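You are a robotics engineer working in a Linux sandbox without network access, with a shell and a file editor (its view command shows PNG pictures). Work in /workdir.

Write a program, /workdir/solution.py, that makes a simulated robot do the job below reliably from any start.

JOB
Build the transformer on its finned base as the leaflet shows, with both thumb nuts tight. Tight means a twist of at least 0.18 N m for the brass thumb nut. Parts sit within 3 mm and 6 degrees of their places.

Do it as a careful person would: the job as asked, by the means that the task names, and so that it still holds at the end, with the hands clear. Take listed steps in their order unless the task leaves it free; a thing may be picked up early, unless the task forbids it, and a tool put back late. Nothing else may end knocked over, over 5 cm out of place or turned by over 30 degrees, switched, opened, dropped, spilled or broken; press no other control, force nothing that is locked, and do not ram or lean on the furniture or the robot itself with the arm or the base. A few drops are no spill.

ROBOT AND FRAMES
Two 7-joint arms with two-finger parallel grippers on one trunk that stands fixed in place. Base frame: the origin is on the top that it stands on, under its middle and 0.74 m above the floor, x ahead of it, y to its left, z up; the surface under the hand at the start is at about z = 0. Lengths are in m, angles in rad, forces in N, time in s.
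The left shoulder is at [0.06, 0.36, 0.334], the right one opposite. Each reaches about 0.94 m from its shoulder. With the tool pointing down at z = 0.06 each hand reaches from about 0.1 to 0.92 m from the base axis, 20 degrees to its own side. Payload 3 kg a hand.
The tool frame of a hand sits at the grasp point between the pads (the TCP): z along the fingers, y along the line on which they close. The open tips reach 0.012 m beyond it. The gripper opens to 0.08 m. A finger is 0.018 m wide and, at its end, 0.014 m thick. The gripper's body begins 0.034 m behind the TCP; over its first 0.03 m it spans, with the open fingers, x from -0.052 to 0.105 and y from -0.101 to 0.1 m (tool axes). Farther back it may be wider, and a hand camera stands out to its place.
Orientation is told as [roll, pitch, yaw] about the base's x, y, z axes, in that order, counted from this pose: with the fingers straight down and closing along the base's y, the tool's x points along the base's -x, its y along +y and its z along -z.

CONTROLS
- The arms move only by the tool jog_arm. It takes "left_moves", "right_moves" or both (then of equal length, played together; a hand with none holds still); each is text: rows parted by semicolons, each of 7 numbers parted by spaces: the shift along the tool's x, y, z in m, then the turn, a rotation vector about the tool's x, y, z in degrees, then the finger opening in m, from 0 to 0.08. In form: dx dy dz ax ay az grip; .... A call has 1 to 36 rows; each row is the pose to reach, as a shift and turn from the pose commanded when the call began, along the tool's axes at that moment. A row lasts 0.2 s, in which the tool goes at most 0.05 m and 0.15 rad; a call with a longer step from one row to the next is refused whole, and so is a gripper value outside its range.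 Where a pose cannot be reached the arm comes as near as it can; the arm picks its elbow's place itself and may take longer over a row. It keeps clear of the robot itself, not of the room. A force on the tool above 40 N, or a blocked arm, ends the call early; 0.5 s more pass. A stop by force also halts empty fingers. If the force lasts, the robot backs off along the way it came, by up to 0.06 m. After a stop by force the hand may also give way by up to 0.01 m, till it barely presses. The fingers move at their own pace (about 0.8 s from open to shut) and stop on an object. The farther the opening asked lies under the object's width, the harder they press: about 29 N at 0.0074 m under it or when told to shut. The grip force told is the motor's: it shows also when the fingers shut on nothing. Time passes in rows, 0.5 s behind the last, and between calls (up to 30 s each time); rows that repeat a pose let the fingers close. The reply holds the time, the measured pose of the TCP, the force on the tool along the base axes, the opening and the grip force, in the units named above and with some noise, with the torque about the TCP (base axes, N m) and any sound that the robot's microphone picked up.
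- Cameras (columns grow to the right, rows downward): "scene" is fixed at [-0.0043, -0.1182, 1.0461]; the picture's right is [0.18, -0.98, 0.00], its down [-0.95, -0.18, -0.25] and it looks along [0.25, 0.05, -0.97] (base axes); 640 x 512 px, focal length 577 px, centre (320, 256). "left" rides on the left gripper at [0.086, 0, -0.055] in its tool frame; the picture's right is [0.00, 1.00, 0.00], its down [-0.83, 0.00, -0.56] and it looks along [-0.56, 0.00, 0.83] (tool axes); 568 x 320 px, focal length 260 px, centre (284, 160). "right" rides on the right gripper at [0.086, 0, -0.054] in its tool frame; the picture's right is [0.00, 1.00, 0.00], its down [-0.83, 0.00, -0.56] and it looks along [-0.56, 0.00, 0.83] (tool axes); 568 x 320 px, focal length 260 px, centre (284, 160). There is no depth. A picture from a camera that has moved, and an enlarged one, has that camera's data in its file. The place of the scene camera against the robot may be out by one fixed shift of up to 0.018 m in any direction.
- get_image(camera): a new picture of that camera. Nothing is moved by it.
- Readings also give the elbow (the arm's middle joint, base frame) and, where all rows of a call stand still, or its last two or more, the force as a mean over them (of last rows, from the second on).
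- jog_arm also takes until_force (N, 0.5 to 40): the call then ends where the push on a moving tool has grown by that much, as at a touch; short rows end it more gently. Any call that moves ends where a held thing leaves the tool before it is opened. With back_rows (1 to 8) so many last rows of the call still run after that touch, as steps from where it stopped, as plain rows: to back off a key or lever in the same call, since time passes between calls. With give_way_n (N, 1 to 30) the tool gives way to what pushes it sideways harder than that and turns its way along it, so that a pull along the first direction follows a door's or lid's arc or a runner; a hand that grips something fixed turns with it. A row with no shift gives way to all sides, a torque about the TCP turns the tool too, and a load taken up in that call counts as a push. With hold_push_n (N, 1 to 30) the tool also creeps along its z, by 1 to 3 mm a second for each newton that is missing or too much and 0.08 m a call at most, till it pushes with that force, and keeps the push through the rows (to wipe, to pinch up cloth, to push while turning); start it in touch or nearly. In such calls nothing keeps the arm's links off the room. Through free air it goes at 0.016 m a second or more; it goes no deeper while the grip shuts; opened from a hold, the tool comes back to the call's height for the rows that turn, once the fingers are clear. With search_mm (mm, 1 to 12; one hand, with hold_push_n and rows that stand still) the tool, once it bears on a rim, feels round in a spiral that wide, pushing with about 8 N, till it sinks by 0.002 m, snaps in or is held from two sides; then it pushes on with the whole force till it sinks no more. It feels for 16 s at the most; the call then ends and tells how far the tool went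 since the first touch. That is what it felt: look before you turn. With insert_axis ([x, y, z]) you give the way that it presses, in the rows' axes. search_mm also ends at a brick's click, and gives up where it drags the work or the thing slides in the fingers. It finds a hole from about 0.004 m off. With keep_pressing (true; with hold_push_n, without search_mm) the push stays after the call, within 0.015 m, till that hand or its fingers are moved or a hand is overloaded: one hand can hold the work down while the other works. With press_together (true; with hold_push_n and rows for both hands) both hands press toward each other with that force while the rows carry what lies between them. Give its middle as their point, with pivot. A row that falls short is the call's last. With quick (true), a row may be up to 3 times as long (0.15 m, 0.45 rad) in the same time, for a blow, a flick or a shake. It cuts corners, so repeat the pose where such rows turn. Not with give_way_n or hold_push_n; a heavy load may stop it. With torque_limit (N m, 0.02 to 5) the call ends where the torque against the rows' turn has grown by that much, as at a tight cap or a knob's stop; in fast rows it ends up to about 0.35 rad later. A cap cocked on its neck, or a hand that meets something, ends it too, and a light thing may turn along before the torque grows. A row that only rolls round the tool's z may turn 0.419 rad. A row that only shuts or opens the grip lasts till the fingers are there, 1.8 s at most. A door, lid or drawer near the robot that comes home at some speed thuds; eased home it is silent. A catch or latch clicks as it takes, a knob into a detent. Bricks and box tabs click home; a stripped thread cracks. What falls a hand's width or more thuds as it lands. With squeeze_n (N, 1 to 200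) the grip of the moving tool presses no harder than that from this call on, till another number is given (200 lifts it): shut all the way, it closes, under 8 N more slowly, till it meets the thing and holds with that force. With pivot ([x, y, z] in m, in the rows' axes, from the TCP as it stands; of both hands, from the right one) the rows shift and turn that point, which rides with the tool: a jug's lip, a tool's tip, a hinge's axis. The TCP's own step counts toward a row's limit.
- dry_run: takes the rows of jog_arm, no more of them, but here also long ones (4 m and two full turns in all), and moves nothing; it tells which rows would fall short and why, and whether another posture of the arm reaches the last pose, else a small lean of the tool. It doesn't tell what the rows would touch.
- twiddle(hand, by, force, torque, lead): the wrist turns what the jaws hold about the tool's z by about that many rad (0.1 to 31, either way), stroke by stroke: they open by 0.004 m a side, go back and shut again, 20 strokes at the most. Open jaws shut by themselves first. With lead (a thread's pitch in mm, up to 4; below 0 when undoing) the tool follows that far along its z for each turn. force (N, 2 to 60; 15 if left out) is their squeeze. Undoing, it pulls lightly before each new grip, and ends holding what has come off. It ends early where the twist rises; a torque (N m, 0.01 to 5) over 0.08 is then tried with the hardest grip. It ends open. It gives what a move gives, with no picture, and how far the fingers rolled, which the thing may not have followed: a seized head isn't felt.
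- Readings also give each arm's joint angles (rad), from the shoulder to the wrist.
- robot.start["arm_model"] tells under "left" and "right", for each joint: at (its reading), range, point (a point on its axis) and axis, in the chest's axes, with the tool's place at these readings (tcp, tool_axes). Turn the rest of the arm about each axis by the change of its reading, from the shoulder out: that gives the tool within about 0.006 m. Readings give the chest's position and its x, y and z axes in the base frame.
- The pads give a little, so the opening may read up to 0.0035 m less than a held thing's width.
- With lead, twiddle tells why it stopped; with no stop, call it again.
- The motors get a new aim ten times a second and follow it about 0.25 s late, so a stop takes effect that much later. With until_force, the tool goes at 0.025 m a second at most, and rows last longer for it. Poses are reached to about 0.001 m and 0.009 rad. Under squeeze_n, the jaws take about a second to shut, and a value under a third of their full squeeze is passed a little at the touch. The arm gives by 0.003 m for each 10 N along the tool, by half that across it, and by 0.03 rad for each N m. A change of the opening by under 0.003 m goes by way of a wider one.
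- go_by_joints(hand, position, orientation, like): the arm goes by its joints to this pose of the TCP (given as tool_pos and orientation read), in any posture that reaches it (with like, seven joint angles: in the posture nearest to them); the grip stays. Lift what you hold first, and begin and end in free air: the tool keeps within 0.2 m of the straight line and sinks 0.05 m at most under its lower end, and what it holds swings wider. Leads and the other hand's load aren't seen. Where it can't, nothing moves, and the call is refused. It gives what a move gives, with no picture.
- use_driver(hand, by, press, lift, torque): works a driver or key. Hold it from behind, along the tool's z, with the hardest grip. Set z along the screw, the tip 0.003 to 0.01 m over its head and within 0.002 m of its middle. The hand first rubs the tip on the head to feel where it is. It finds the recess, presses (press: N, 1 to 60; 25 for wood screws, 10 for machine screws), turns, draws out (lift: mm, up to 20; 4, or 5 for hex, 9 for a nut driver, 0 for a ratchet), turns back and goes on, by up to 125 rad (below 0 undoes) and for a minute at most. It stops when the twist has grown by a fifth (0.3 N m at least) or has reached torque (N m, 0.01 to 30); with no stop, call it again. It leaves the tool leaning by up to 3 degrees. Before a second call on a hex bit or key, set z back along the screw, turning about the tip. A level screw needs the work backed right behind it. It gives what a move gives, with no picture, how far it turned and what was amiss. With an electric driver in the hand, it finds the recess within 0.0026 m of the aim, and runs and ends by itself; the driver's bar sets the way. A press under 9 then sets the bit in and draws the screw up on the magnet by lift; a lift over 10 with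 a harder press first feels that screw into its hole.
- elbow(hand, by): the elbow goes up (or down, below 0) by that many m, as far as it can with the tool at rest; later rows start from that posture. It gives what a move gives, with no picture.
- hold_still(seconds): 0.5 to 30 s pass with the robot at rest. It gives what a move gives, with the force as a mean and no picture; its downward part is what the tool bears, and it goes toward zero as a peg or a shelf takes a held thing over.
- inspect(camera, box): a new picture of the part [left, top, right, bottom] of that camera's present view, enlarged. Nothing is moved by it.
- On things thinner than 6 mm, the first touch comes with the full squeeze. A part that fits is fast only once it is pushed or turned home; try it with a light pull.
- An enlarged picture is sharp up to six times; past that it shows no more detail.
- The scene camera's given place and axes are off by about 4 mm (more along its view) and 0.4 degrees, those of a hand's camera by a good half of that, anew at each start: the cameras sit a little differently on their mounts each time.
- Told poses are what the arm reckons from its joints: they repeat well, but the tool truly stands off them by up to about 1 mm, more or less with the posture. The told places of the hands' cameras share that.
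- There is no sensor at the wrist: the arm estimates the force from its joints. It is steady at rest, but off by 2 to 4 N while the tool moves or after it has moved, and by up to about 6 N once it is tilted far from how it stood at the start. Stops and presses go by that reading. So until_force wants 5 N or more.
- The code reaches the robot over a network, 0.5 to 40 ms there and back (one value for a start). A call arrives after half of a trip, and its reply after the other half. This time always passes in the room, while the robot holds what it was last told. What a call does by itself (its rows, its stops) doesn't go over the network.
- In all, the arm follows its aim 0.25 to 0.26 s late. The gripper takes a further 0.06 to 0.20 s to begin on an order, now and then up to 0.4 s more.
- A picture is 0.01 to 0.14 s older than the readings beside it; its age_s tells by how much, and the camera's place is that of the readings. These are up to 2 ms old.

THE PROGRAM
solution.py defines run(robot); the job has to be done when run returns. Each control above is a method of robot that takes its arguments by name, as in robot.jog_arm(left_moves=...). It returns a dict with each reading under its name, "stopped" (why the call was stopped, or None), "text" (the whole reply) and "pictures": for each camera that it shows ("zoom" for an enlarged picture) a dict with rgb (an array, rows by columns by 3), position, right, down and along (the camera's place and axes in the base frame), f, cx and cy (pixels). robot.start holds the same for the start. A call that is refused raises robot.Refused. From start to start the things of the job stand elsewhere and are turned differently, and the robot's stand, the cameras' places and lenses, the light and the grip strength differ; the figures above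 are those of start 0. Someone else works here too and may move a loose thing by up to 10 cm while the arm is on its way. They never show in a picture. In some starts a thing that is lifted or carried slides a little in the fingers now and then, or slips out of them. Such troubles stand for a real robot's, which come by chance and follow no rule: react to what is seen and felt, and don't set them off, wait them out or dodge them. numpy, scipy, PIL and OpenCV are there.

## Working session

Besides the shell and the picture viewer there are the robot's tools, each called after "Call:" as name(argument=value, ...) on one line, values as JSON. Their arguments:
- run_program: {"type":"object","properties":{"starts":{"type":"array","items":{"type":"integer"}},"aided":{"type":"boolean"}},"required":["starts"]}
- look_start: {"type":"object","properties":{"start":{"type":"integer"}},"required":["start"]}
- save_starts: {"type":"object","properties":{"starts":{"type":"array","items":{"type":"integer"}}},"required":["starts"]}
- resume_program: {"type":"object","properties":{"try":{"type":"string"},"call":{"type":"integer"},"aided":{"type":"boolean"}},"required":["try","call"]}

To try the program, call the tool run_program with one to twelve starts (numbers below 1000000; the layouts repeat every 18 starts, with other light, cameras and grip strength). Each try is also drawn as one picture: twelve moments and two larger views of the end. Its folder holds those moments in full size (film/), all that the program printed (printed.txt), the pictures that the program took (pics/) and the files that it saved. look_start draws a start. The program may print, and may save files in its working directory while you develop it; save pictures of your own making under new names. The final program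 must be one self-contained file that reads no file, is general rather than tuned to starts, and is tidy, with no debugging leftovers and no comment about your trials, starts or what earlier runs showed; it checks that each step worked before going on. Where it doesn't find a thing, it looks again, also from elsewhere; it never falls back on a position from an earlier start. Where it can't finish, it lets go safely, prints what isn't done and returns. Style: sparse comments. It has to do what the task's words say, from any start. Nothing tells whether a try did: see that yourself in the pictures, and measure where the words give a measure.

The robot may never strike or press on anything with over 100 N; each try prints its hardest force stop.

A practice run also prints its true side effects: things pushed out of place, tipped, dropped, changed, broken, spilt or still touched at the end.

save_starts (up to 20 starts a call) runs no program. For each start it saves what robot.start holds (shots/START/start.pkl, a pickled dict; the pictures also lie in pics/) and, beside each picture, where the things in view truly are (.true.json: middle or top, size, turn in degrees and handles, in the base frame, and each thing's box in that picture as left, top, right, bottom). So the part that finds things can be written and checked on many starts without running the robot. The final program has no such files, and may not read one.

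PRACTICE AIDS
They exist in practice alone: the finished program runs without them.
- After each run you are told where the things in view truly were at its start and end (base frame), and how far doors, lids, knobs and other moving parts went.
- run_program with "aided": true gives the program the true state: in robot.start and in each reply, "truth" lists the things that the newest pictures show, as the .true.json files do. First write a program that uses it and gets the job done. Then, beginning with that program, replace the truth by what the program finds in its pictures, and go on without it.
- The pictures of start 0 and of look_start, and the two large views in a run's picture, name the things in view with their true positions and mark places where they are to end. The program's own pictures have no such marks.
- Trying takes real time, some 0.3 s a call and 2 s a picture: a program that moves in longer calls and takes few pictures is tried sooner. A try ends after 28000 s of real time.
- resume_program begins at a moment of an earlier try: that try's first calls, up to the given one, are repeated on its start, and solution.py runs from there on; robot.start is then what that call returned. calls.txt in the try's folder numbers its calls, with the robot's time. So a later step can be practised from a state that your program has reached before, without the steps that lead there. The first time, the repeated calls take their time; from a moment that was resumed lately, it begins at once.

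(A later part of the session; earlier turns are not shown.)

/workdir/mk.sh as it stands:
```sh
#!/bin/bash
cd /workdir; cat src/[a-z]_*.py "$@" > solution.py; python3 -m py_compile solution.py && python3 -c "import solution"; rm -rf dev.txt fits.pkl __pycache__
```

```bash
cd /workdir && cat my/dev.py my/p1.py my/p2.py my/t5.py my/t12.py ov.sh; ls runs data data/*
```

```text
# ======== development harness
import pickle as _pk, os as _os, time as _time, sys as _sys
np.set_printoptions(precision=2, suppress=True, linewidth=200)
_LOG = open('dev.txt', 'w'); _N = [0]; _CALLS = [0]; _NOW = [0]; _CELL = [None]
def _p(*a):
    print('[%d %.0fs]' % (_CALLS[0], _NOW[0]), *a, file=_LOG); _LOG.flush()
def _show(T): return '[%.1f %.1f %.1f|%.1f %.1f %.1f]' % (*T[:3, 3] * 1e3, *np.degrees(Rotation.from_matrix(T[:3, :3]).as_euler('xyz')))
def _overlay(v, shape, T, screens, tag):
    im = v.rgb[:, :, ::-1].copy()
    p, uv, n, vg = v.edges(shape, T, screens)
    if len(p):
        vg = vg * v.pixels_per_m(T[:3, 3]); off, st = v.find_edges(uv, n, 3 + vg); off = np.maximum(abs(off) - vg, 0)
        for (a, b), o, s in zip(uv, off, st): cv2.circle(im, (int(a * 16), int(b * 16)), 12, (255, 0, 255) if abs(o) < 1 and s > 4.5 else (0, 0, 255), -1, cv2.LINE_AA, 4)
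    cv2.putText(im, '%d %s' % (_N[0], tag), (4, 14), 0, .45, (0, 255, 255), 1)
    cv2.imwrite('ov_%03d.jpg' % _N[0], im, [1, 88])
_fit = fit; _FITS = open('fits.pkl', 'wb')
_view = Arm.view
def _view2(self, *a):
    v = _view(self, *a); v.call = _CALLS[0]; return v
Arm.view = _view2
_jog = Arm.jog
def _jog2(self, target, *a, **k):
    self._target = target
    return _jog(self, target, *a, **k)
Arm.jog = _jog2
def fit(views, shape, T, spread, screens=(), *a, **k):
    r = _fit(views, shape, T, spread, screens, *a, **k)
    who = _sys._getframe(1).f_code.co_name
    if who != 'recognise':
        _N[0] += 1
        _p('  fit#%d' % _N[0], who, shape.name, 'share %.2f' % r[1], 'n', len(views[-1].edges(shape, r[0], screens)[0]), 'd', _show(inv(T) @ r[0]), ('mount ' + _show(r[2])) if len(views) > 1 else '')
        _overlay(views[-1], shape, r[0], screens, who + ' ' + shape.name)
        _pk.dump(dict(n=_N[0], who=who, shape=shape.name, T=T, spread=spread, screens=screens, a=a, k=k, r=r, views=[(cv2.imencode('.png', v.rgb)[1], v.f, v.centre, v.holder, v.camera, v.screens) for v in views]), _FITS); _FITS.flush()
    return r
_rec = recognise
def recognise(view, shape, spot, *a, **k):
    T = _rec(view, shape, spot, *a, **k); _N[0] += 1
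    _p('  recognise#%d' % _N[0], shape.name, spot.round(3) * 1e3, None if T is None else _show(T))
    _overlay(view, shape, shift(z=9) if T is None else T, (), 'rec ' + shape.name)
    v = view
    _pk.dump(dict(n=_N[0], who='recognise', shape=shape.name, spot=spot, a=a, k=k, r=T, hidden=cv2.imencode('.png', v.hidden.astype(np.uint8))[1], views=[(cv2.imencode('.png', v.rgb)[1], v.f, v.centre, v.holder, v.camera, v.screens)]), _FITS); _FITS.flush()
    return T
_act = Arm.act
def _act2(self, control, **k):
    try: r = _act(self, control, **k)
    except Exception as e:
        _p(self.side, control, 'REFUSED', e, 'q', self.q, 'like', np.array(k.get('like', 0)), 'from', _show(self.T), 'to', np.array(k.get('position', 0)) * 1e3, np.degrees(k.get('orientation', 0))); raise
    _NOW[0] = r['time']
    extra = {a: b for a, b in k.items() if not a.endswith('_moves') and a not in ('hand', 'position', 'orientation', 'like')}
    if control != 'go_by_joints' or r['stopped'] or np.abs(self.q - k['like']).max() > .2:
        _p(self.side, control, _sys._getframe(3).f_code.co_name + '<' + _sys._getframe(4).f_code.co_name, extra or '', 'p', (self.T[:3, 3] * 1e3).round(1), ('err ' + _show(shift(*-self._target[:3, 3]) @ self.T @ inv(pose(self._target[:3, :3])))) if control == 'jog_arm' and hasattr(self, '_target') else '', 'w %.1f' % (self.width * 1e3), 'F', self.force, (r['stopped'] or '')[:110], 'SHORT' if 'out of reach' in r['text'] else '')
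    if control not in ('jog_arm', 'go_by_joints', 'twiddle') or (r['stopped'] and 'until_force' not in k) or 'ound' in r['text'].replace('round', ''): _p('TEXT', ' | '.join(l for l in r['text'].split('\n') if not l.startswith(('left_', 'right_', 'chest'))))
    return r
Arm.act = _act2
def _trace(cls, name, after=None):
    f = getattr(cls, name)
    def g(self, *a, **k):
        t = _time.process_time()
        _p('>>', name, *[getattr(x, 'name', getattr(x, 'side', '')) for x in a])
        try: r = f(self, *a, **k)
        except Trouble as e:
            _p('!!', name, e); raise
        if after: _p('<<', name, after(self, r, *a), 'cpu %.1f' % (_time.process_time() - t))
        return r
    setattr(cls, name, g)
_trace(Planner, 'plan', lambda s, r, *a: (r[0].arm.side, _show(r[0].thing.T), 'tool', _show(r[0].thing.T @ r[0].G @ pose(TOOL_DOWN)), r[0].run_up, float(round(r[0].merit, 2)), None if r[1] is None else (_show(r[1].thing.T), 'tool', _show(r[1].thing.T @ r[1].G @ pose(TOOL_DOWN)))))
_trace(Cell, 'calibrate', lambda s, r, arm: _show(inv(arm.nominal_mount) @ arm.mount) + ' base ' + _show(s.base.T))
for _n in ('pick', 'insert', 'lay_down', 'verify', 'screw', 'recover', 'return_to'):
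    if hasattr(Builder, _n): _trace(Builder, _n)
_press = Arm.press
def _press2(self, *a, **k):
    self._target = self.T
    return _press(self, *a, **k)
Arm.press = _press2
class _Counting:
    def __init__(self, robot): self._r = robot
    def __getattr__(self, n):
        v = getattr(self._r, n)
        if n in ('start', 'Refused'): return v
        def f(**k):
            r = v(**k)
            _CALLS[0] += 1
            return r
        return f
def _save_state(b, name):
    c = b.cell
    ix = list(STOCK)
    _pk.dump(dict(call=_CALLS[0], leaflet=c.leaflet, things=[(ix.index(t.shape), t.T) for t in c.things], built=[(ix.index(t.shape), t.T) for t in c.built],
                  arms=[(a.mount, a.calibrated, a.grip, None if a.load is None else ix.index(a.load.shape), a.in_hand) for a in c.arms],
                  start={k: v for k, v in c.robot.start.items() if k != 'truth'}), open(name + '.pkl', 'wb'))
    _p('STATE', name, _CALLS[0])
def _load_state(robot, path):
    s = _pk.load(open(path, 'rb')); ix = list(STOCK)
    class R(_Counting):
        start = {**s['start'], **{k: v for k, v in robot.start.items() if k != 'pictures'}}
    b = Builder(R(robot)); c = b.cell; _CALLS[0] = s['call']
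    c.leaflet = s['leaflet']; c.things = [Thing(ix[i], T) for i, T in s['things']]; c.built = [Thing(ix[i], T) for i, T in s['built']]
    for a, (m, cal, g, l, ih) in zip(c.arms, s['arms']):
        a.mount, a.calibrated, a.grip, a.load, a.in_hand = m, cal, g, None if l is None else Thing(ix[l], EYE), ih
    return b
import threading as _th
def _dog():
    t0 = _time.time()
    while True:
        _time.sleep(5)
        if _time.process_time() > 500 or _time.time() - t0 > 1500:
            print('WATCHDOG', file=_LOG); _LOG.flush(); _os._exit(3)
_th.Thread(target=_dog, daemon=True).start()

def run(robot):
    b = Builder(_Counting(robot)); b.start()
    try:
        for k, step in enumerate(STEPS):
            _save_state(b, 'state%d' % k)
            b.carry_out(step)
        _save_state(b, 'state7')
        b.tighten()
    except Trouble as e:
        print('trouble', step.name, e); return
    for a in b.cell.arms: a.park()

def run(robot):
    b = _load_state(robot, '/workdir/runs/025_start12/state3.pkl')
    for k, step in list(enumerate(STEPS))[3:6]:
        _save_state(b, 'state%d' % k)
        try: b.carry_out(step)
        except Trouble as e:
            print('trouble', step.name, e); return
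    _save_state(b, 'state_end')
    arm = next(a for a in b.cell.arms if a.load)
    b.cell.look(arm, b.cell.base.corners)
    for _ in range(3):
        reply = arm.act('twiddle', hand=arm.side, by=31, force=15, torque=TWIST, lead=THREAD_MM)
        b.cell.look(arm, b.cell.base.corners)
        _p([(t['name'], t['centre'], t['yaw']) for t in reply.get('truth', []) if 'nut' in t['name'] or 'base' in t['name']])
import pickle,sys,json,time,os
exec(''.join(open('src/'+f).read() for f in sorted(os.listdir('src'))))
np.set_printoptions(precision=3,suppress=True,linewidth=220)
def show(T): return '[%.0f %.0f %.0f|%.0f %.0f %.0f]' % (*T[:3, 3] * 1e3, *np.degrees(Rotation.from_matrix(T[:3, :3]).as_euler('xyz')))
def setup(i):
    class R: start=pickle.load(open(f'shots/{i}/start.pkl','rb'))
    b=Builder(R); c=b.cell
    for t in json.load(open(f'shots/{i}/pics/000_scene.true.json'))['things']:
        T=flat(*t['centre'][:2],np.radians(t['yaw']))
        if t['name']=='leaflet': c.leaflet=T@spin(z=PI/2)@shift(-.0965); continue
        sh={'transformer base':BASE,'ferrite core':CORE,'clamp bar':BAR,'brass thumb nut':NUT}.get(t['name']) or (YELLOW if t['size'][2]<.02 else BLUE)
        c.things.append(Thing(sh,T@sh.rests[1 if t['tilt'] else 0]))
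    for a in c.arms: a.q=PARK
    return b
def chain(b,step):
    s=''
    for _ in range(4):
        g,pl=b.planner.plan(step)
        s+=g.arm.side[0]+'%.1f'%g.merit
        if pl is None: return g.thing,s
        s+='(%s -> %s %s)'%(show(g.thing.T@g.G@pose(TOOL_DOWN)),show(pl.thing.T),show(pl.thing.T@g.G@pose(TOOL_DOWN))); g.thing.T=settle(step.shape,pl.thing.T)
    raise Trouble('loop '+s)
def one(i):
    b=setup(i); c=b.cell; out=[]; t=time.time()
    for step in STEPS:
        try:
            if not c.known(step.shape): out.append('-'); continue
            th,s=chain(b,step)
            c.things.remove(th); c.built.append(Thing(step.shape,step.seat)); out.append(s)
        except Trouble as e: out.append('FAIL(%s)'%e)
    return ' '.join(map(str,(i,*out,'%.0fs'%(time.time()-t))))
if __name__=='__main__':
    from multiprocessing import Pool
    with Pool(2) as p:
        for o in p.imap(one,[int(a) for a in sys.argv[1:]] or sorted(set(range(18))-{1,2,5,17})): print(o,flush=True)
exec(open('my/t5.py').read().split("if __name__")[0])
for step in STEPS[:6]:
    for k,rest in enumerate(step.shape.rests):
        b=setup(12); c=b.cell; th=c.known(step.shape)[0]
        for o in c.known(step.shape)[1:]: c.things.remove(o)
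        th.T=flat(*th.middle[:2],.7)@rest; t=time.time()
        try: print(step.name,k,chain(b,step)[1],'%.0fs'%(time.time()-t),flush=True)
        except Trouble as e: print(step.name,k,'FAIL',e)
#!/bin/bash
# ov.sh run cols idx...
d=$(ls -d /workdir/runs/$1*|tail -1); c=$2; shift; shift
python3 /workdir/my/mont.py /workdir/my/a.png $c 640 $(for i in "$@"; do printf "$d/ov_%03d.jpg " $i; done)
data:
survey

data/survey:
0.pkl
1.pkl
10.pkl
11.pkl
12.pkl
13.pkl
14.pkl
15.pkl
16.pkl
17.pkl
2.pkl
3.pkl
4.pkl
5.pkl
6.pkl
7.pkl
8.pkl
9.pkl

runs:
002_start1
003_start0
004_start2
004_start6
005_start0
006_start8
007_start5
008_start5
009_start12
010_start12
011_start6
012_start0
012_start13
013_start1
013_start2
013_start3
013_start4
013_start5
013_start6
013_start7
013_start8
014_start10
014_start11
014_start12
014_start14
014_start15
014_start16
014_start17
014_start9
015_start9
016_start9
017_start9
018_start9
019_start9
020_start0
020_start12
021_start0
021_start12
022_start12
023_start12
024_start12
025_start0
025_start12
025_start4
026_start12
```

View /workdir/start0/pics/000_scene.png

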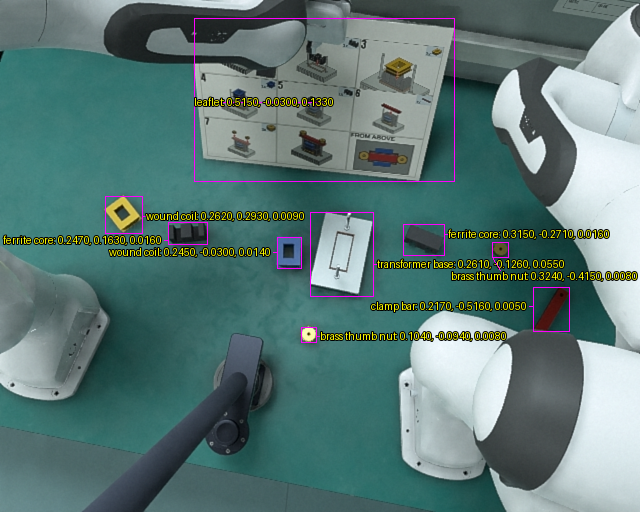

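```bash
cd /workdir && grep -h -i "rolled\|twiddle" runs/026_start12/dev.txt | head -20; ./mk.sh my/dev.py my/p1.py; ls runs/026_start12
```

```text
[251 348s] left twiddle _run_code<_run_module_as_main {'by': 31, 'force': 15, 'torque': 0.28, 'lead': 1.0} p [352.5  71.1 119.2]  w 38.9 F [0.1 0.8 1.3]  
[251 348s] TEXT time: 348.0 | fingers rolled: 17.279 | strokes: 7
[253 412s] left twiddle _run_code<_run_module_as_main {'by': 31, 'force': 15, 'torque': 0.28, 'lead': 1.0} p [351.7  71.9 117.4]  w 38.9 F [1.  1.1 0.7]  
[253 412s] TEXT time: 411.9 | fingers rolled: 15.708 | strokes: 6
[255 475s] left twiddle _run_code<_run_module_as_main {'by': 31, 'force': 15, 'torque': 0.28, 'lead': 1.0} p [353.2  71.4 116.2]  w 39.4 F [0.  0.9 1.6]  
[255 475s] TEXT time: 475.4 | fingers rolled: 11.118 | strokes: 6
calls.txt
dev.txt
film
film.png
fits.pkl
ov_001.jpg
ov_002.jpg
ov_003.jpg
ov_004.jpg
ov_005.jpg
ov_006.jpg
ov_007.jpg
ov_008.jpg
ov_009.jpg
ov_010.jpg
ov_011.jpg
ov_012.jpg
ov_013.jpg
ov_014.jpg
ov_015.jpg
ov_016.jpg
ov_017.jpg
ov_018.jpg
ov_019.jpg
ov_020.jpg
ov_021.jpg
ov_022.jpg
ov_023.jpg
ov_024.jpg
ov_025.jpg
ov_026.jpg
ov_027.jpg
ov_028.jpg
ov_029.jpg
ov_030.jpg
ov_031.jpg
pics
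printed.txt
solution.py
state3.pkl
state4.pkl
state5.pkl
state_end.pkl
```

Call:
run_program(starts=[12,0,4], aided=true)

```text
start 12: the program ran to its end; ended at 1039 s after 472 calls; force stops 0; side effects: none; picture: runs/027_start12/film.png
truly, at the start (base frame, m): transformer base middle [0.358, 0.022, 0.055], turned 97.0 degrees; ferrite core middle [0.252, -0.048, 0.016], turned -97.0 degrees; wound coil middle [0.299, 0.179, 0.009], turned -58.0 degrees; wound coil middle [0.244, 0.315, 0.014], turned -139.0 degrees; ferrite core middle [0.315, -0.182, 0.016], turned -116.0 degrees; clamp bar middle [0.303, -0.262, 0.005], turned -3.0 degrees; brass thumb nut middle [0.509, -0.195, 0.008], turned -13.0 degrees; brass thumb nut middle [0.356, -0.105, 0.008], turned -29.0 degrees; leaflet middle [0.568, 0.071, 0.133], turned -87.0 degrees
truly, at the end (base frame, m): transformer base middle [0.358, 0.025, 0.055], turned 77.0 degrees; ferrite core middle [0.358, 0.025, 0.042], turned -104.0 degrees; wound coil middle [0.358, 0.025, 0.044], turned -103.0 degrees; wound coil middle [0.358, 0.025, 0.066], turned -103.0 degrees; ferrite core middle [0.358, 0.024, 0.075], turned -103.0 degrees; clamp bar middle [0.359, 0.024, 0.096], turned 77.0 degrees; brass thumb nut middle [0.347, -0.021, 0.109], turned 13.0 degrees; brass thumb nut middle [0.369, 0.071, 0.11], turned 84.0 degrees; leaflet middle [0.568, 0.071, 0.133], turned -87.0 degrees
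second nut: the nut does not go down
second nut: it was not found
second nut: it was not found
second nut: it was not found
second nut: it was not found
second nut: it was not found
second nut: it was not found
second nut: it was not found
second nut: it was not found
second nut: it was not found
second nut: it was not found
second nut: it was not found
trouble second nut it took too many tries

start 0: the program ran to its end; ended at 384 s after 312 calls; force stops 0; side effects: none; picture: runs/027_start0/film.png
truly, at the start (base frame, m): transformer base middle [0.261, -0.126, 0.055], turned 179.0 degrees; ferrite core middle [0.247, 0.163, 0.016], turned 107.0 degrees; wound coil middle [0.262, 0.293, 0.009], turned -40.0 degrees; wound coil middle [0.245, -0.03, 0.014], turned -80.0 degrees; ferrite core middle [0.315, -0.271, 0.016], turned -103.0 degrees; clamp bar middle [0.217, -0.516, 0.005], turned 156.0 degrees; brass thumb nut middle [0.324, -0.415, 0.008], turned 144.0 degrees; brass thumb nut middle [0.104, -0.094, 0.008], turned 56.0 degrees; leaflet middle [0.515, -0.03, 0.133], turned -86.0 degrees
truly, at the end (base frame, m): transformer base middle [0.261, -0.126, 0.055], turned 179.0 degrees; ferrite core middle [0.261, -0.125, 0.042], turned 179.0 degrees; wound coil middle [0.262, 0.293, 0.009], turned -40.0 degrees; wound coil middle [0.245, -0.03, 0.014], turned -80.0 degrees; ferrite core middle [0.315, -0.271, 0.016], turned -103.0 degrees; brass thumb nut middle [0.104, -0.094, 0.008], turned 56.0 degrees; leaflet middle [0.515, -0.03, 0.133], turned -86.0 degrees
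lower core: the base was not made out
yellow coil: the base was not made out
yellow coil: the base was not made out
yellow coil: the base was not made out
yellow coil: the base was not made out
yellow coil: the base was not made out
yellow coil: the base was not made out
yellow coil: the base was not made out
yellow coil: the base was not made out
yellow coil: the base was not made out
yellow coil: the base was not made out
yellow coil: the base was not made out
yellow coil: the base was not made out
trouble yellow coil it took too many tries

start 4: the program ran to its end; ended at 1341 s after 571 calls; force stops 0; side effects: none; picture: runs/027_start4/film.png
truly, at the start (base frame, m): transformer base middle [0.254, -0.136, 0.055], turned 161.0 degrees; ferrite core middle [0.412, 0.022, 0.016], turned 9.0 degrees; wound coil middle [0.21, 0.054, 0.009], turned -94.0 degrees; wound coil middle [0.311, 0.28, 0.014], turned -123.0 degrees; ferrite core middle [0.408, -0.134, 0.016], turned -78.0 degrees; clamp bar middle [0.488, -0.27, 0.005], turned -31.0 degrees; brass thumb nut middle [0.318, -0.366, 0.008], turned -19.0 degrees; brass thumb nut middle [0.409, -0.034, 0.008], turned -120.0 degrees; leaflet middle [0.589, 0.024, 0.133], turned -85.0 degrees
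truly, at the end (base frame, m): transformer base middle [0.255, -0.118, 0.055], turned 95.0 degrees; ferrite core middle [0.254, -0.118, 0.042], turned 95.0 degrees; wound coil middle [0.255, -0.118, 0.044], turned -83.0 degrees; wound coil middle [0.254, -0.119, 0.066], turned -84.0 degrees; ferrite core middle [0.254, -0.119, 0.075], turned -84.0 degrees; clamp bar middle [0.254, -0.118, 0.096], turned -84.0 degrees; brass thumb nut middle [0.259, -0.165, 0.109], turned -109.0 degrees; brass thumb nut middle [0.25, -0.071, 0.109], turned -41.0 degrees; leaflet middle [0.589, 0.024, 0.133], turned -85.0 degrees
lower core: the core is not where it was
blue coil: the left arm was stopped: stopped in row 4 (left hand): the held thing left the tool; the commanded pose is now the measured one
second nut: the left arm fell short
trouble second nut the nut is not on its stud
```

```bash
cd /workdir; grep -n "REPLY\|NUT\|VERIFY\|LEFT\|!!\|STATE\|>> screw" runs/027_start12/dev.txt | cut -c1-260 | head -150
```

```text
10:[14 7s] STATE state0 14
41:[46 48s] LEFT [-0.06 -0.06  0.1   0.1  -0.59 -0.59 -0.43 -0.43]
48:[50 53s] VERIFY [-0.2 -0.4 0.2|-0.2 0.1 -0.3]
49:[50 53s] STATE state1 50
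83:[90 102s] LEFT [ 0.11  0.11  0.01  0.01  0.08  0.08 -0.02 -0.02]
90:[94 107s] VERIFY [1.1 0.4 0.6|-0.1 0.1 0.2]
91:[94 107s] STATE state2 94
134:[131 152s] LEFT [0.51 0.51 0.6  0.6  0.35 0.35 0.45 0.45]
141:[135 156s] VERIFY [0.3 -0.4 0.7|0.1 0.4 -0.2]
142:[135 156s] STATE state3 135
166:[161 190s] LEFT [ 0.28  0.28 -0.04 -0.03 -0.03 -0.03 -0.35 -0.35]
173:[165 194s] VERIFY [0.0 0.2 -0.2|-0.1 0.2 -0.7]
174:[165 194s] STATE state4 165
197:[188 221s] LEFT [ 0.19  0.19 -0.04 -0.04 -0.1  -0.1  -0.33 -0.33]
204:[192 225s] VERIFY [-0.4 0.0 -0.8|0.4 -1.2 0.9]
205:[192 225s] STATE state5 192
228:[214 251s] LEFT [5.99 5.99 6.11 6.11 5.84 5.84 5.95 5.95]
229:[214 251s] >> screw left first nut  
231:[215 259s] REPLY {'stopped': None, 'time': 258.7, 'fingers rolled': 2.601, 'strokes': 2} [-0.09, -0.16, 0.11]
235:[217 260s] NUT [-0.2 0.1 5.0|-0.0 -0.2 0.0] -3.2 2.1 2.601
238:[219 279s] REPLY {'stopped': None, 'time': 279.4, 'fingers rolled': 2.601, 'strokes': 3} [0.05, -0.1, 0.07]
242:[221 281s] NUT [-0.4 0.1 4.3|0.2 -0.3 -0.0] -3.3000000000000003 1.9000000000000001 5.202
245:[223 291s] REPLY {'stopped': None, 'time': 290.8, 'fingers rolled': 2.601, 'strokes': 2} [0.02, -0.2, 0.02]
249:[225 293s] NUT [-0.3 0.0 4.1|0.1 -0.3 -0.0] -5.0 0.2 7.803
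251:[226 311s] REPLY {'stopped': None, 'time': 310.6, 'fingers rolled': 2.601, 'strokes': 3} [-0.04, -0.11, 0.17]
255:[228 312s] NUT [-0.1 0.2 3.9|0.4 -0.3 -0.0] -3.4000000000000004 1.8 10.404
257:[229 321s] REPLY {'stopped': None, 'time': 320.9, 'fingers rolled': 2.601, 'strokes': 2} [0.06, -0.01, -0.09]
261:[231 323s] NUT [-0.1 0.1 3.3|0.0 -0.3 -0.0] -4.9 0.30000000000000004 13.004999999999999
264:[233 342s] REPLY {'stopped': None, 'time': 341.6, 'fingers rolled': 2.601, 'strokes': 3} [-0.14, -0.05, 0.02]
268:[235 343s] NUT [-0.1 0.1 2.8|0.3 -0.4 -0.0] -3.4000000000000004 1.8 15.605999999999998
271:[237 353s] REPLY {'stopped': None, 'time': 352.8, 'fingers rolled': 2.601, 'strokes': 2} [0.05, -0.07, 0.0]
275:[239 355s] NUT [-0.3 0.1 2.6|0.0 -0.3 -0.0] -4.9 0.30000000000000004 18.206999999999997
278:[241 374s] REPLY {'stopped': None, 'time': 374.3, 'fingers rolled': 2.601, 'strokes': 3} [0.03, -0.1, 0.07]
282:[243 375s] NUT [-0.5 -0.1 1.9|0.2 -0.2 -0.0] -3.4000000000000004 1.8 20.807999999999996
285:[245 385s] REPLY {'stopped': None, 'time': 385.2, 'fingers rolled': 2.601, 'strokes': 2} [0.02, -0.39, 0.19]
289:[247 387s] NUT [-0.2 0.1 1.8|0.0 -0.3 -0.0] -4.9 0.30000000000000004 23.408999999999995
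292:[249 406s] REPLY {'stopped': None, 'time': 405.9, 'fingers rolled': 2.601, 'strokes': 3} [-0.18, -0.16, -0.01]
296:[251 407s] NUT [-0.1 0.0 1.3|0.2 -0.5 -0.0] -3.4000000000000004 1.8 26.009999999999994
299:[253 417s] REPLY {'stopped': None, 'time': 417.1, 'fingers rolled': 2.601, 'strokes': 2} [0.12, -0.03, 0.15]
303:[255 419s] NUT [0.1 0.1 1.1|-0.1 -0.4 0.0] -4.9 0.30000000000000004 28.610999999999994
306:[257 438s] REPLY {'stopped': None, 'time': 438.0, 'fingers rolled': 2.601, 'strokes': 3} [0.12, 0.01, -0.17]
310:[259 439s] NUT [-0.4 0.1 0.2|0.3 -0.3 -0.0] -3.4000000000000004 1.8 31.211999999999993
312:[260 441s] STATE state6 260
340:[285 470s] LEFT [5.88 5.88 5.81 5.81 5.66 5.66 5.6  5.6 ]
341:[285 470s] >> screw left second nut  
343:[286 476s] REPLY {'stopped': None, 'time': 476.2, 'fingers rolled': 1.204, 'strokes': 2} [0.1, -0.19, 0.06]
347:[288 478s] NUT [-0.0 -0.2 6.0|-0.5 -0.4 0.0] -5.1000000000000005 0.2 1.204
350:[290 488s] REPLY {'stopped': None, 'time': 488.0, 'fingers rolled': 2.601, 'strokes': 2} [0.15, -0.06, 0.08]
354:[292 490s] NUT [-0.3 -0.9 5.9|-0.3 -0.3 0.0] -5.2 0.0 3.8049999999999997
357:[294 500s] REPLY {'stopped': None, 'time': 499.9, 'fingers rolled': 2.601, 'strokes': 2} [-0.01, -0.05, 0.16]
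361:[296 502s] NUT [0.2 0.2 5.3|-0.5 -0.3 0.0] -5.2 0.0 6.406
364:[298 512s] REPLY {'stopped': None, 'time': 511.9, 'fingers rolled': 2.601, 'strokes': 2} [0.3, -0.17, 0.09]
368:[300 514s] NUT [-0.2 -0.2 4.9|-0.4 -0.3 0.0] -5.300000000000001 0.0 9.007
370:[301 523s] REPLY {'stopped': None, 'time': 522.7, 'fingers rolled': 2.601, 'strokes': 2} [-0.01, -0.32, 0.17]
374:[303 525s] NUT [-0.3 -0.7 4.6|-0.4 -0.2 0.0] -5.2 0.0 11.608
376:[304 534s] REPLY {'stopped': None, 'time': 533.7, 'fingers rolled': 2.601, 'strokes': 2} [-0.18, 0.22, 0.09]
380:[306 536s] NUT [-0.0 -0.3 4.1|-0.5 -0.3 0.0] -5.300000000000001 0.0 14.209
383:[308 546s] REPLY {'stopped': None, 'time': 545.7, 'fingers rolled': 2.601, 'strokes': 2} [-0.23, 0.17, -0.01]
387:[310 548s] NUT [-0.2 -0.3 3.7|-0.4 -0.3 0.0] -5.300000000000001 0.0 16.81
390:[312 557s] REPLY {'stopped': None, 'time': 557.4, 'fingers rolled': 2.601, 'strokes': 2} [-0.03, -0.23, 0.2]
394:[314 559s] NUT [-0.0 -0.1 3.2|-0.5 -0.4 0.0] -5.300000000000001 0.0 19.410999999999998
396:[315 568s] REPLY {'stopped': None, 'time': 568.4, 'fingers rolled': 2.601, 'strokes': 2} [-0.17, -0.17, 0.13]
400:[317 570s] NUT [-0.1 -0.2 2.9|-0.5 -0.2 0.0] -5.300000000000001 0.0 22.011999999999997
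403:[319 581s] REPLY {'stopped': None, 'time': 580.6, 'fingers rolled': 2.601, 'strokes': 2} [0.06, -0.17, 0.0]
407:[321 582s] NUT [-0.1 -0.3 2.4|-0.4 -0.3 0.0] -5.300000000000001 0.0 24.612999999999996
409:[322 592s] REPLY {'stopped': None, 'time': 591.6, 'fingers rolled': 2.601, 'strokes': 2} [-0.04, -0.07, 0.09]
413:[324 594s] NUT [-0.1 -0.1 1.9|-0.4 -0.3 0.0] -5.300000000000001 0.0 27.213999999999995
415:[325 602s] REPLY {'stopped': None, 'time': 602.4, 'fingers rolled': 2.601, 'strokes': 2} [-0.03, -0.16, 0.15]
419:[327 604s] NUT [-0.1 -0.2 1.5|-0.4 -0.3 0.0] -5.300000000000001 0.0 29.814999999999994
421:[328 614s] REPLY {'stopped': None, 'time': 613.5, 'fingers rolled': 2.601, 'strokes': 2} [-0.1, -0.24, 0.06]
425:[330 615s] NUT [-0.1 -0.3 1.2|-0.3 -0.4 0.0] -5.2 0.0 32.416
427:[331 624s] REPLY {'stopped': None, 'time': 624.5, 'fingers rolled': 2.601, 'strokes': 2} [0.13, 0.14, 0.02]
431:[333 626s] NUT [-0.0 0.2 0.5|-0.5 -0.4 0.0] -5.300000000000001 0.0 35.016999999999996
433:[334 635s] REPLY {'stopped': None, 'time': 635.3, 'fingers rolled': 2.601, 'strokes': 2} [-0.12, -0.07, 0.08]
437:[336 637s] NUT [-0.1 -0.4 0.3|-0.4 -0.3 0.0] -5.2 0.0 37.617999999999995
439:[337 648s] REPLY {'stopped': None, 'time': 647.6, 'fingers rolled': 2.601, 'strokes': 2} [-0.04, -0.01, 0.03]
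443:[339 650s] NUT [-0.0 0.2 -0.0|-0.4 -0.4 0.0] -5.300000000000001 0.0 40.218999999999994
445:[340 661s] REPLY {'stopped': None, 'time': 660.8, 'fingers rolled': 2.601, 'strokes': 2} [0.03, -0.12, 0.11]
449:[342 663s] NUT [-0.0 -0.4 0.2|-0.4 -0.5 0.0] -5.300000000000001 0.0 42.81999999999999
451:[343 673s] REPLY {'stopped': None, 'time': 672.7, 'fingers rolled': 2.601, 'strokes': 2} [-0.02, -0.06, 0.14]
455:[345 675s] NUT [-0.2 -1.1 0.4|-0.3 -0.4 0.0] -5.300000000000001 0.0 45.42099999999999
458:[347 686s] REPLY {'stopped': None, 'time': 685.9, 'fingers rolled': 2.601, 'strokes': 2} [-0.13, -0.2, 0.07]
462:[349 688s] NUT [-0.0 -0.4 0.2|-0.4 -0.4 0.0] -5.300000000000001 0.0 48.02199999999999
465:[351 698s] REPLY {'stopped': None, 'time': 698.4, 'fingers rolled': 2.601, 'strokes': 2} [0.07, -0.33, 0.21]
469:[353 700s] NUT [0.1 0.0 0.1|-0.5 -0.5 0.0] -5.300000000000001 0.0 50.62299999999999
472:[355 712s] REPLY {'stopped': None, 'time': 711.6, 'fingers rolled': 2.601, 'strokes': 2} [-0.34, -0.32, 0.07]
476:[357 714s] NUT [-0.1 -0.3 0.2|-0.3 -0.5 0.0] -5.300000000000001 0.0 53.22399999999999
478:[358 723s] REPLY {'stopped': None, 'time': 722.7, 'fingers rolled': 2.601, 'strokes': 2} [0.07, -0.05, 0.24]
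482:[360 725s] NUT [0.1 -0.2 0.2|-0.4 -0.5 0.0] -5.300000000000001 0.0 55.82499999999999
485:[362 735s] REPLY {'stopped': None, 'time': 735.0, 'fingers rolled': 2.601, 'strokes': 2} [0.08, -0.02, 0.01]
489:[364 737s] NUT [0.0 -0.1 0.2|-0.4 -0.5 0.0] -5.2 0.0 58.42599999999999
492:[366 748s] REPLY {'stopped': None, 'time': 748.1, 'fingers rolled': 2.601, 'strokes': 2} [-0.17, -0.06, 0.01]
496:[368 750s] NUT [-0.2 -0.8 0.3|-0.3 -0.4 0.0] -5.300000000000001 0.0 61.02699999999999
499:[370 761s] REPLY {'stopped': None, 'time': 761.3, 'fingers rolled': 2.601, 'strokes': 2} [-0.06, -0.19, -0.06]
503:[372 763s] NUT [0.1 -0.1 0.1|-0.3 -0.5 0.0] -5.2 0.0 63.627999999999986
506:[374 775s] REPLY {'stopped': None, 'time': 774.6, 'fingers rolled': 2.601, 'strokes': 2} [0.05, 0.05, -0.08]
510:[376 777s] NUT [0.1 0.2 0.1|-0.3 -0.5 0.0] -5.300000000000001 0.0 66.22899999999998
513:[378 788s] REPLY {'stopped': None, 'time': 787.6, 'fingers rolled': 2.601, 'strokes': 2} [-0.1, -0.04, -0.07]
517:[380 790s] NUT [0.2 -0.0 0.1|-0.4 -0.6 0.0] -5.300000000000001 0.0 68.82999999999998
520:[382 800s] REPLY {'stopped': None, 'time': 800.2, 'fingers rolled': 2.601, 'strokes': 2} [0.05, -0.2, 0.14]
524:[384 802s] NUT [0.2 -0.0 -0.1|-0.3 -0.5 0.0] -5.300000000000001 0.0 71.43099999999998
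527:[386 813s] REPLY {'stopped': None, 'time': 812.8, 'fingers rolled': 2.601, 'strokes': 2} [0.14, 0.13, 0.06]
531:[388 815s] NUT [0.1 -0.0 -0.1|-0.4 -0.6 0.0] -5.2 0.0 74.03199999999998
534:[390 827s] REPLY {'stopped': None, 'time': 826.9, 'fingers rolled': 2.601, 'strokes': 2} [-0.19, -0.31, 0.19]
538:[392 829s] NUT [0.0 0.0 -0.0|-0.4 -0.6 0.0] -5.2 0.0 76.63299999999998
541:[394 841s] REPLY {'stopped': None, 'time': 841.4, 'fingers rolled': 2.601, 'strokes': 2} [0.18, 0.07, 0.09]
545:[396 843s] NUT [0.2 -0.1 -0.1|-0.4 -0.6 0.0] -5.2 0.0 79.23399999999998
547:[397 855s] REPLY {'stopped': None, 'time': 854.6, 'fingers rolled': 2.601, 'strokes': 2} [-0.1, -0.31, -0.03]
551:[399 856s] NUT [0.0 0.4 -0.4|-0.3 -0.6 0.0] -5.2 0.0 81.83499999999998
554:[401 868s] REPLY {'stopped': None, 'time': 868.4, 'fingers rolled': 2.601, 'strokes': 2} [-0.24, 0.01, 0.2]
558:[403 870s] NUT [0.1 0.1 -0.2|-0.4 -0.7 0.0] -5.2 0.0 84.43599999999998
561:[405 882s] REPLY {'stopped': None, 'time': 882.2, 'fingers rolled': 2.601, 'strokes': 2} [0.03, 0.09, -0.02]
565:[407 884s] NUT [0.2 0.9 -0.4|-0.3 -0.6 0.0] -5.2 0.0 87.03699999999998
568:[409 895s] REPLY {'stopped': None, 'time': 895.2, 'fingers rolled': 2.601, 'strokes': 2} [-0.09, -0.18, 0.03]
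572:[411 897s] NUT [0.2 0.9 -0.6|-0.4 -0.7 0.0] -5.2 0.0 89.63799999999998
574:[412 908s] REPLY {'stopped': None, 'time': 908.2, 'fingers rolled': 2.601, 'strokes': 2} [-0.23, -0.28, 0.23]
578:[414 910s] NUT [-0.0 0.2 -0.3|-0.2 -0.6 0.0] -5.2 0.0 92.23899999999998
580:[415 921s] REPLY {'stopped': None, 'time': 920.7, 'fingers rolled': 2.601, 'strokes': 2} [-0.16, 0.11, 0.08]
584:[417 923s] NUT [0.5 1.4 -0.1|-0.3 -0.6 0.0] -5.2 0.0 94.83999999999997
587:[419 934s] REPLY {'stopped': None, 'time': 934.5, 'fingers rolled': 2.601, 'strokes': 2} [-0.24, -0.01, 0.01]
591:[421 936s] NUT [0.0 0.1 -0.2|-0.2 -0.6 0.0] -5.2 0.0 97.44099999999997
594:[423 948s] REPLY {'stopped': None, 'time': 948.1, 'fingers rolled': 2.601, 'strokes': 2} [0.08, 0.02, -0.04]
598:[425 950s] NUT [0.0 0.0 -0.2|-0.3 -0.6 0.0] -5.2 0.0 100.04199999999997
601:[427 961s] REPLY {'stopped': None, 'time': 961.3, 'fingers rolled': 2.601, 'strokes': 2} [0.02, -0.02, 0.28]
605:[429 963s] NUT [0.7 1.5 0.2|-0.4 -0.7 0.0] -5.2 0.0 102.64299999999997
608:[431 975s] REPLY {'stopped': None, 'time': 974.6, 'fingers rolled': 2.601, 'strokes': 2} [-0.11, -0.09, 0.07]
612:[433 976s] NUT [-0.0 0.0 -0.2|-0.2 -0.6 0.0] -5.2 0.0 105.24399999999997
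614:[434 987s] REPLY {'stopped': None, 'time': 986.9, 'fingers rolled': 2.601, 'strokes': 2} [0.15, -0.07, 0.16]
618:[436 989s] NUT [-0.0 0.0 -0.4|-0.1 -0.6 0.0] -5.2 0.0 107.84499999999997
621:[438 1000s] REPLY {'stopped': None, 'time': 999.8, 'fingers rolled': 2.601, 'strokes': 2} [0.03, -0.1, 0.17]
625:[440 1002s] NUT [-0.2 -0.4 -0.1|-0.1 -0.5 0.0] -5.2 0.0 110.44599999999997
628:[442 1012s] REPLY {'stopped': None, 'time': 1012.4, 'fingers rolled': 2.601, 'strokes': 2} [-0.17, -0.15, 0.04]
632:[444 1014s] NUT [-0.1 -0.4 -0.3|-0.2 -0.6 0.0] -5.2 0.0 113.04699999999997
635:[446 1025s] REPLY {'stopped': None, 'time': 1025.2, 'fingers rolled': 2.601, 'strokes': 2} [-0.1, -0.04, 0.11]
636:[446 1025s] !! screw the nut does not go down
```

```bash
cd /workdir && grep -n "calibrate\|recognise.*base" runs/027_start0/dev.txt | cut -c1-220 | head -50
```

```text
2:[7 7s]   recognise#1 base [ 258. -124.   30.] [261.1 -129.2 2.7|-0.0 0.1 -1.3]
14:[22 18s] >> calibrate right
15:[34 33s]   recognise#10 base [ 261. -129.   26.] None
16:[34 33s] !! calibrate the base was not made out
19:[37 34s]   recognise#11 base [ 270. -134.   30.] None
20:[38 34s]   recognise#12 base [-135.  -64.   30.] None
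23:[45 41s]   recognise#15 base [ 266. -125.   30.] [260.5 -125.3 -1.5|0.1 0.0 -1.4]
27:[46 41s] >> calibrate right
28:[58 56s]   recognise#17 base [ 260. -125.   26.] [262.1 -126.1 0.4|0.1 0.0 -1.4]
29:[58 56s]   fit#18 calibrate base share 0.92 n 550 d [-0.9 1.0 -0.1|-0.0 -0.0 0.1] mount [0.0 1.8 -0.5|0.1 0.1 -0.1]
30:[58 56s]   fit#19 calibrate base share 0.92 n 546 d [-0.0 0.0 0.0|-0.0 0.0 0.0] mount [-0.0 0.1 -0.0|0.0 0.0 -0.0]
31:[58 56s]   fit#20 calibrate base share 0.93 n 546 d [0.0 -0.0 0.0|-0.0 0.0 0.0] mount [-0.0 0.0 0.0|0.0 0.0 -0.0]
32:[58 56s] << calibrate [-0.0 1.9 -0.5|0.2 0.1 -0.1] base [261.3 -125.2 0.3|-0.0 0.0 -1.3] cpu 1.1
66:[84 84s] >> calibrate left
67:[100 112s]   recognise#33 base [ 262. -125.   27.] None
68:[100 112s] !! calibrate the base was not made out
71:[103 113s]   recognise#34 base [ 254. -130.   30.] None
72:[108 120s]   recognise#35 base [ 258. -124.   30.] [262.0 -130.0 2.5|-0.0 0.0 -1.3]
75:[108 120s] >> calibrate left
76:[119 137s]   recognise#36 base [ 262. -130.   26.] None
77:[119 137s] !! calibrate the base was not made out
80:[122 139s]   recognise#37 base [ 254. -131.   30.] None
81:[127 146s]   recognise#38 base [ 257. -125.   30.] [260.7 -129.4 2.8|0.0 0.0 -1.4]
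84:[127 146s] >> calibrate left
85:[138 163s]   recognise#39 base [ 261. -129.   26.] None
86:[138 163s] !! calibrate the base was not made out
89:[141 164s]   recognise#40 base [ 254. -131.   30.] None
90:[146 171s]   recognise#41 base [ 257. -125.   30.] [261.1 -129.7 2.6|-0.0 0.1 -1.5]
93:[146 171s] >> calibrate left
94:[157 187s]   recognise#42 base [ 261. -130.   26.] None
95:[157 187s] !! calibrate the base was not made out
98:[160 188s]   recognise#43 base [ 254. -131.   30.] None
99:[165 195s]   recognise#44 base [ 257. -124.   30.] [261.1 -129.4 2.8|0.0 -0.0 -1.4]
102:[165 195s] >> calibrate left
103:[176 212s]   recognise#45 base [ 261. -129.   26.] None
104:[176 212s] !! calibrate the base was not made out
107:[179 213s]   recognise#46 base [ 254. -131.   30.] None
108:[184 220s]   recognise#47 base [ 257. -125.   30.] [260.9 -129.8 2.7|0.0 0.0 -1.2]
111:[184 220s] >> calibrate left
112:[195 236s]   recognise#48 base [ 261. -130.   26.] None
113:[195 236s] !! calibrate the base was not made out
116:[198 237s]   recognise#49 base [ 254. -131.   30.] None
117:[203 244s]   recognise#50 base [ 257. -125.   30.] [260.8 -129.8 2.5|0.0 -0.0 -1.3]
120:[203 244s] >> calibrate left
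121:[214 260s]   recognise#51 base [ 261. -130.   26.] None
122:[214 260s] !! calibrate the base was not made out
125:[217 262s]   recognise#52 base [ 254. -131.   30.] None
126:[222 269s]   recognise#53 base [ 258. -124.   30.] [261.1 -129.6 2.5|0.0 -0.0 -1.5]
129:[222 269s] >> calibrate left
130:[233 285s]   recognise#54 base [ 261. -130.   26.] None
```

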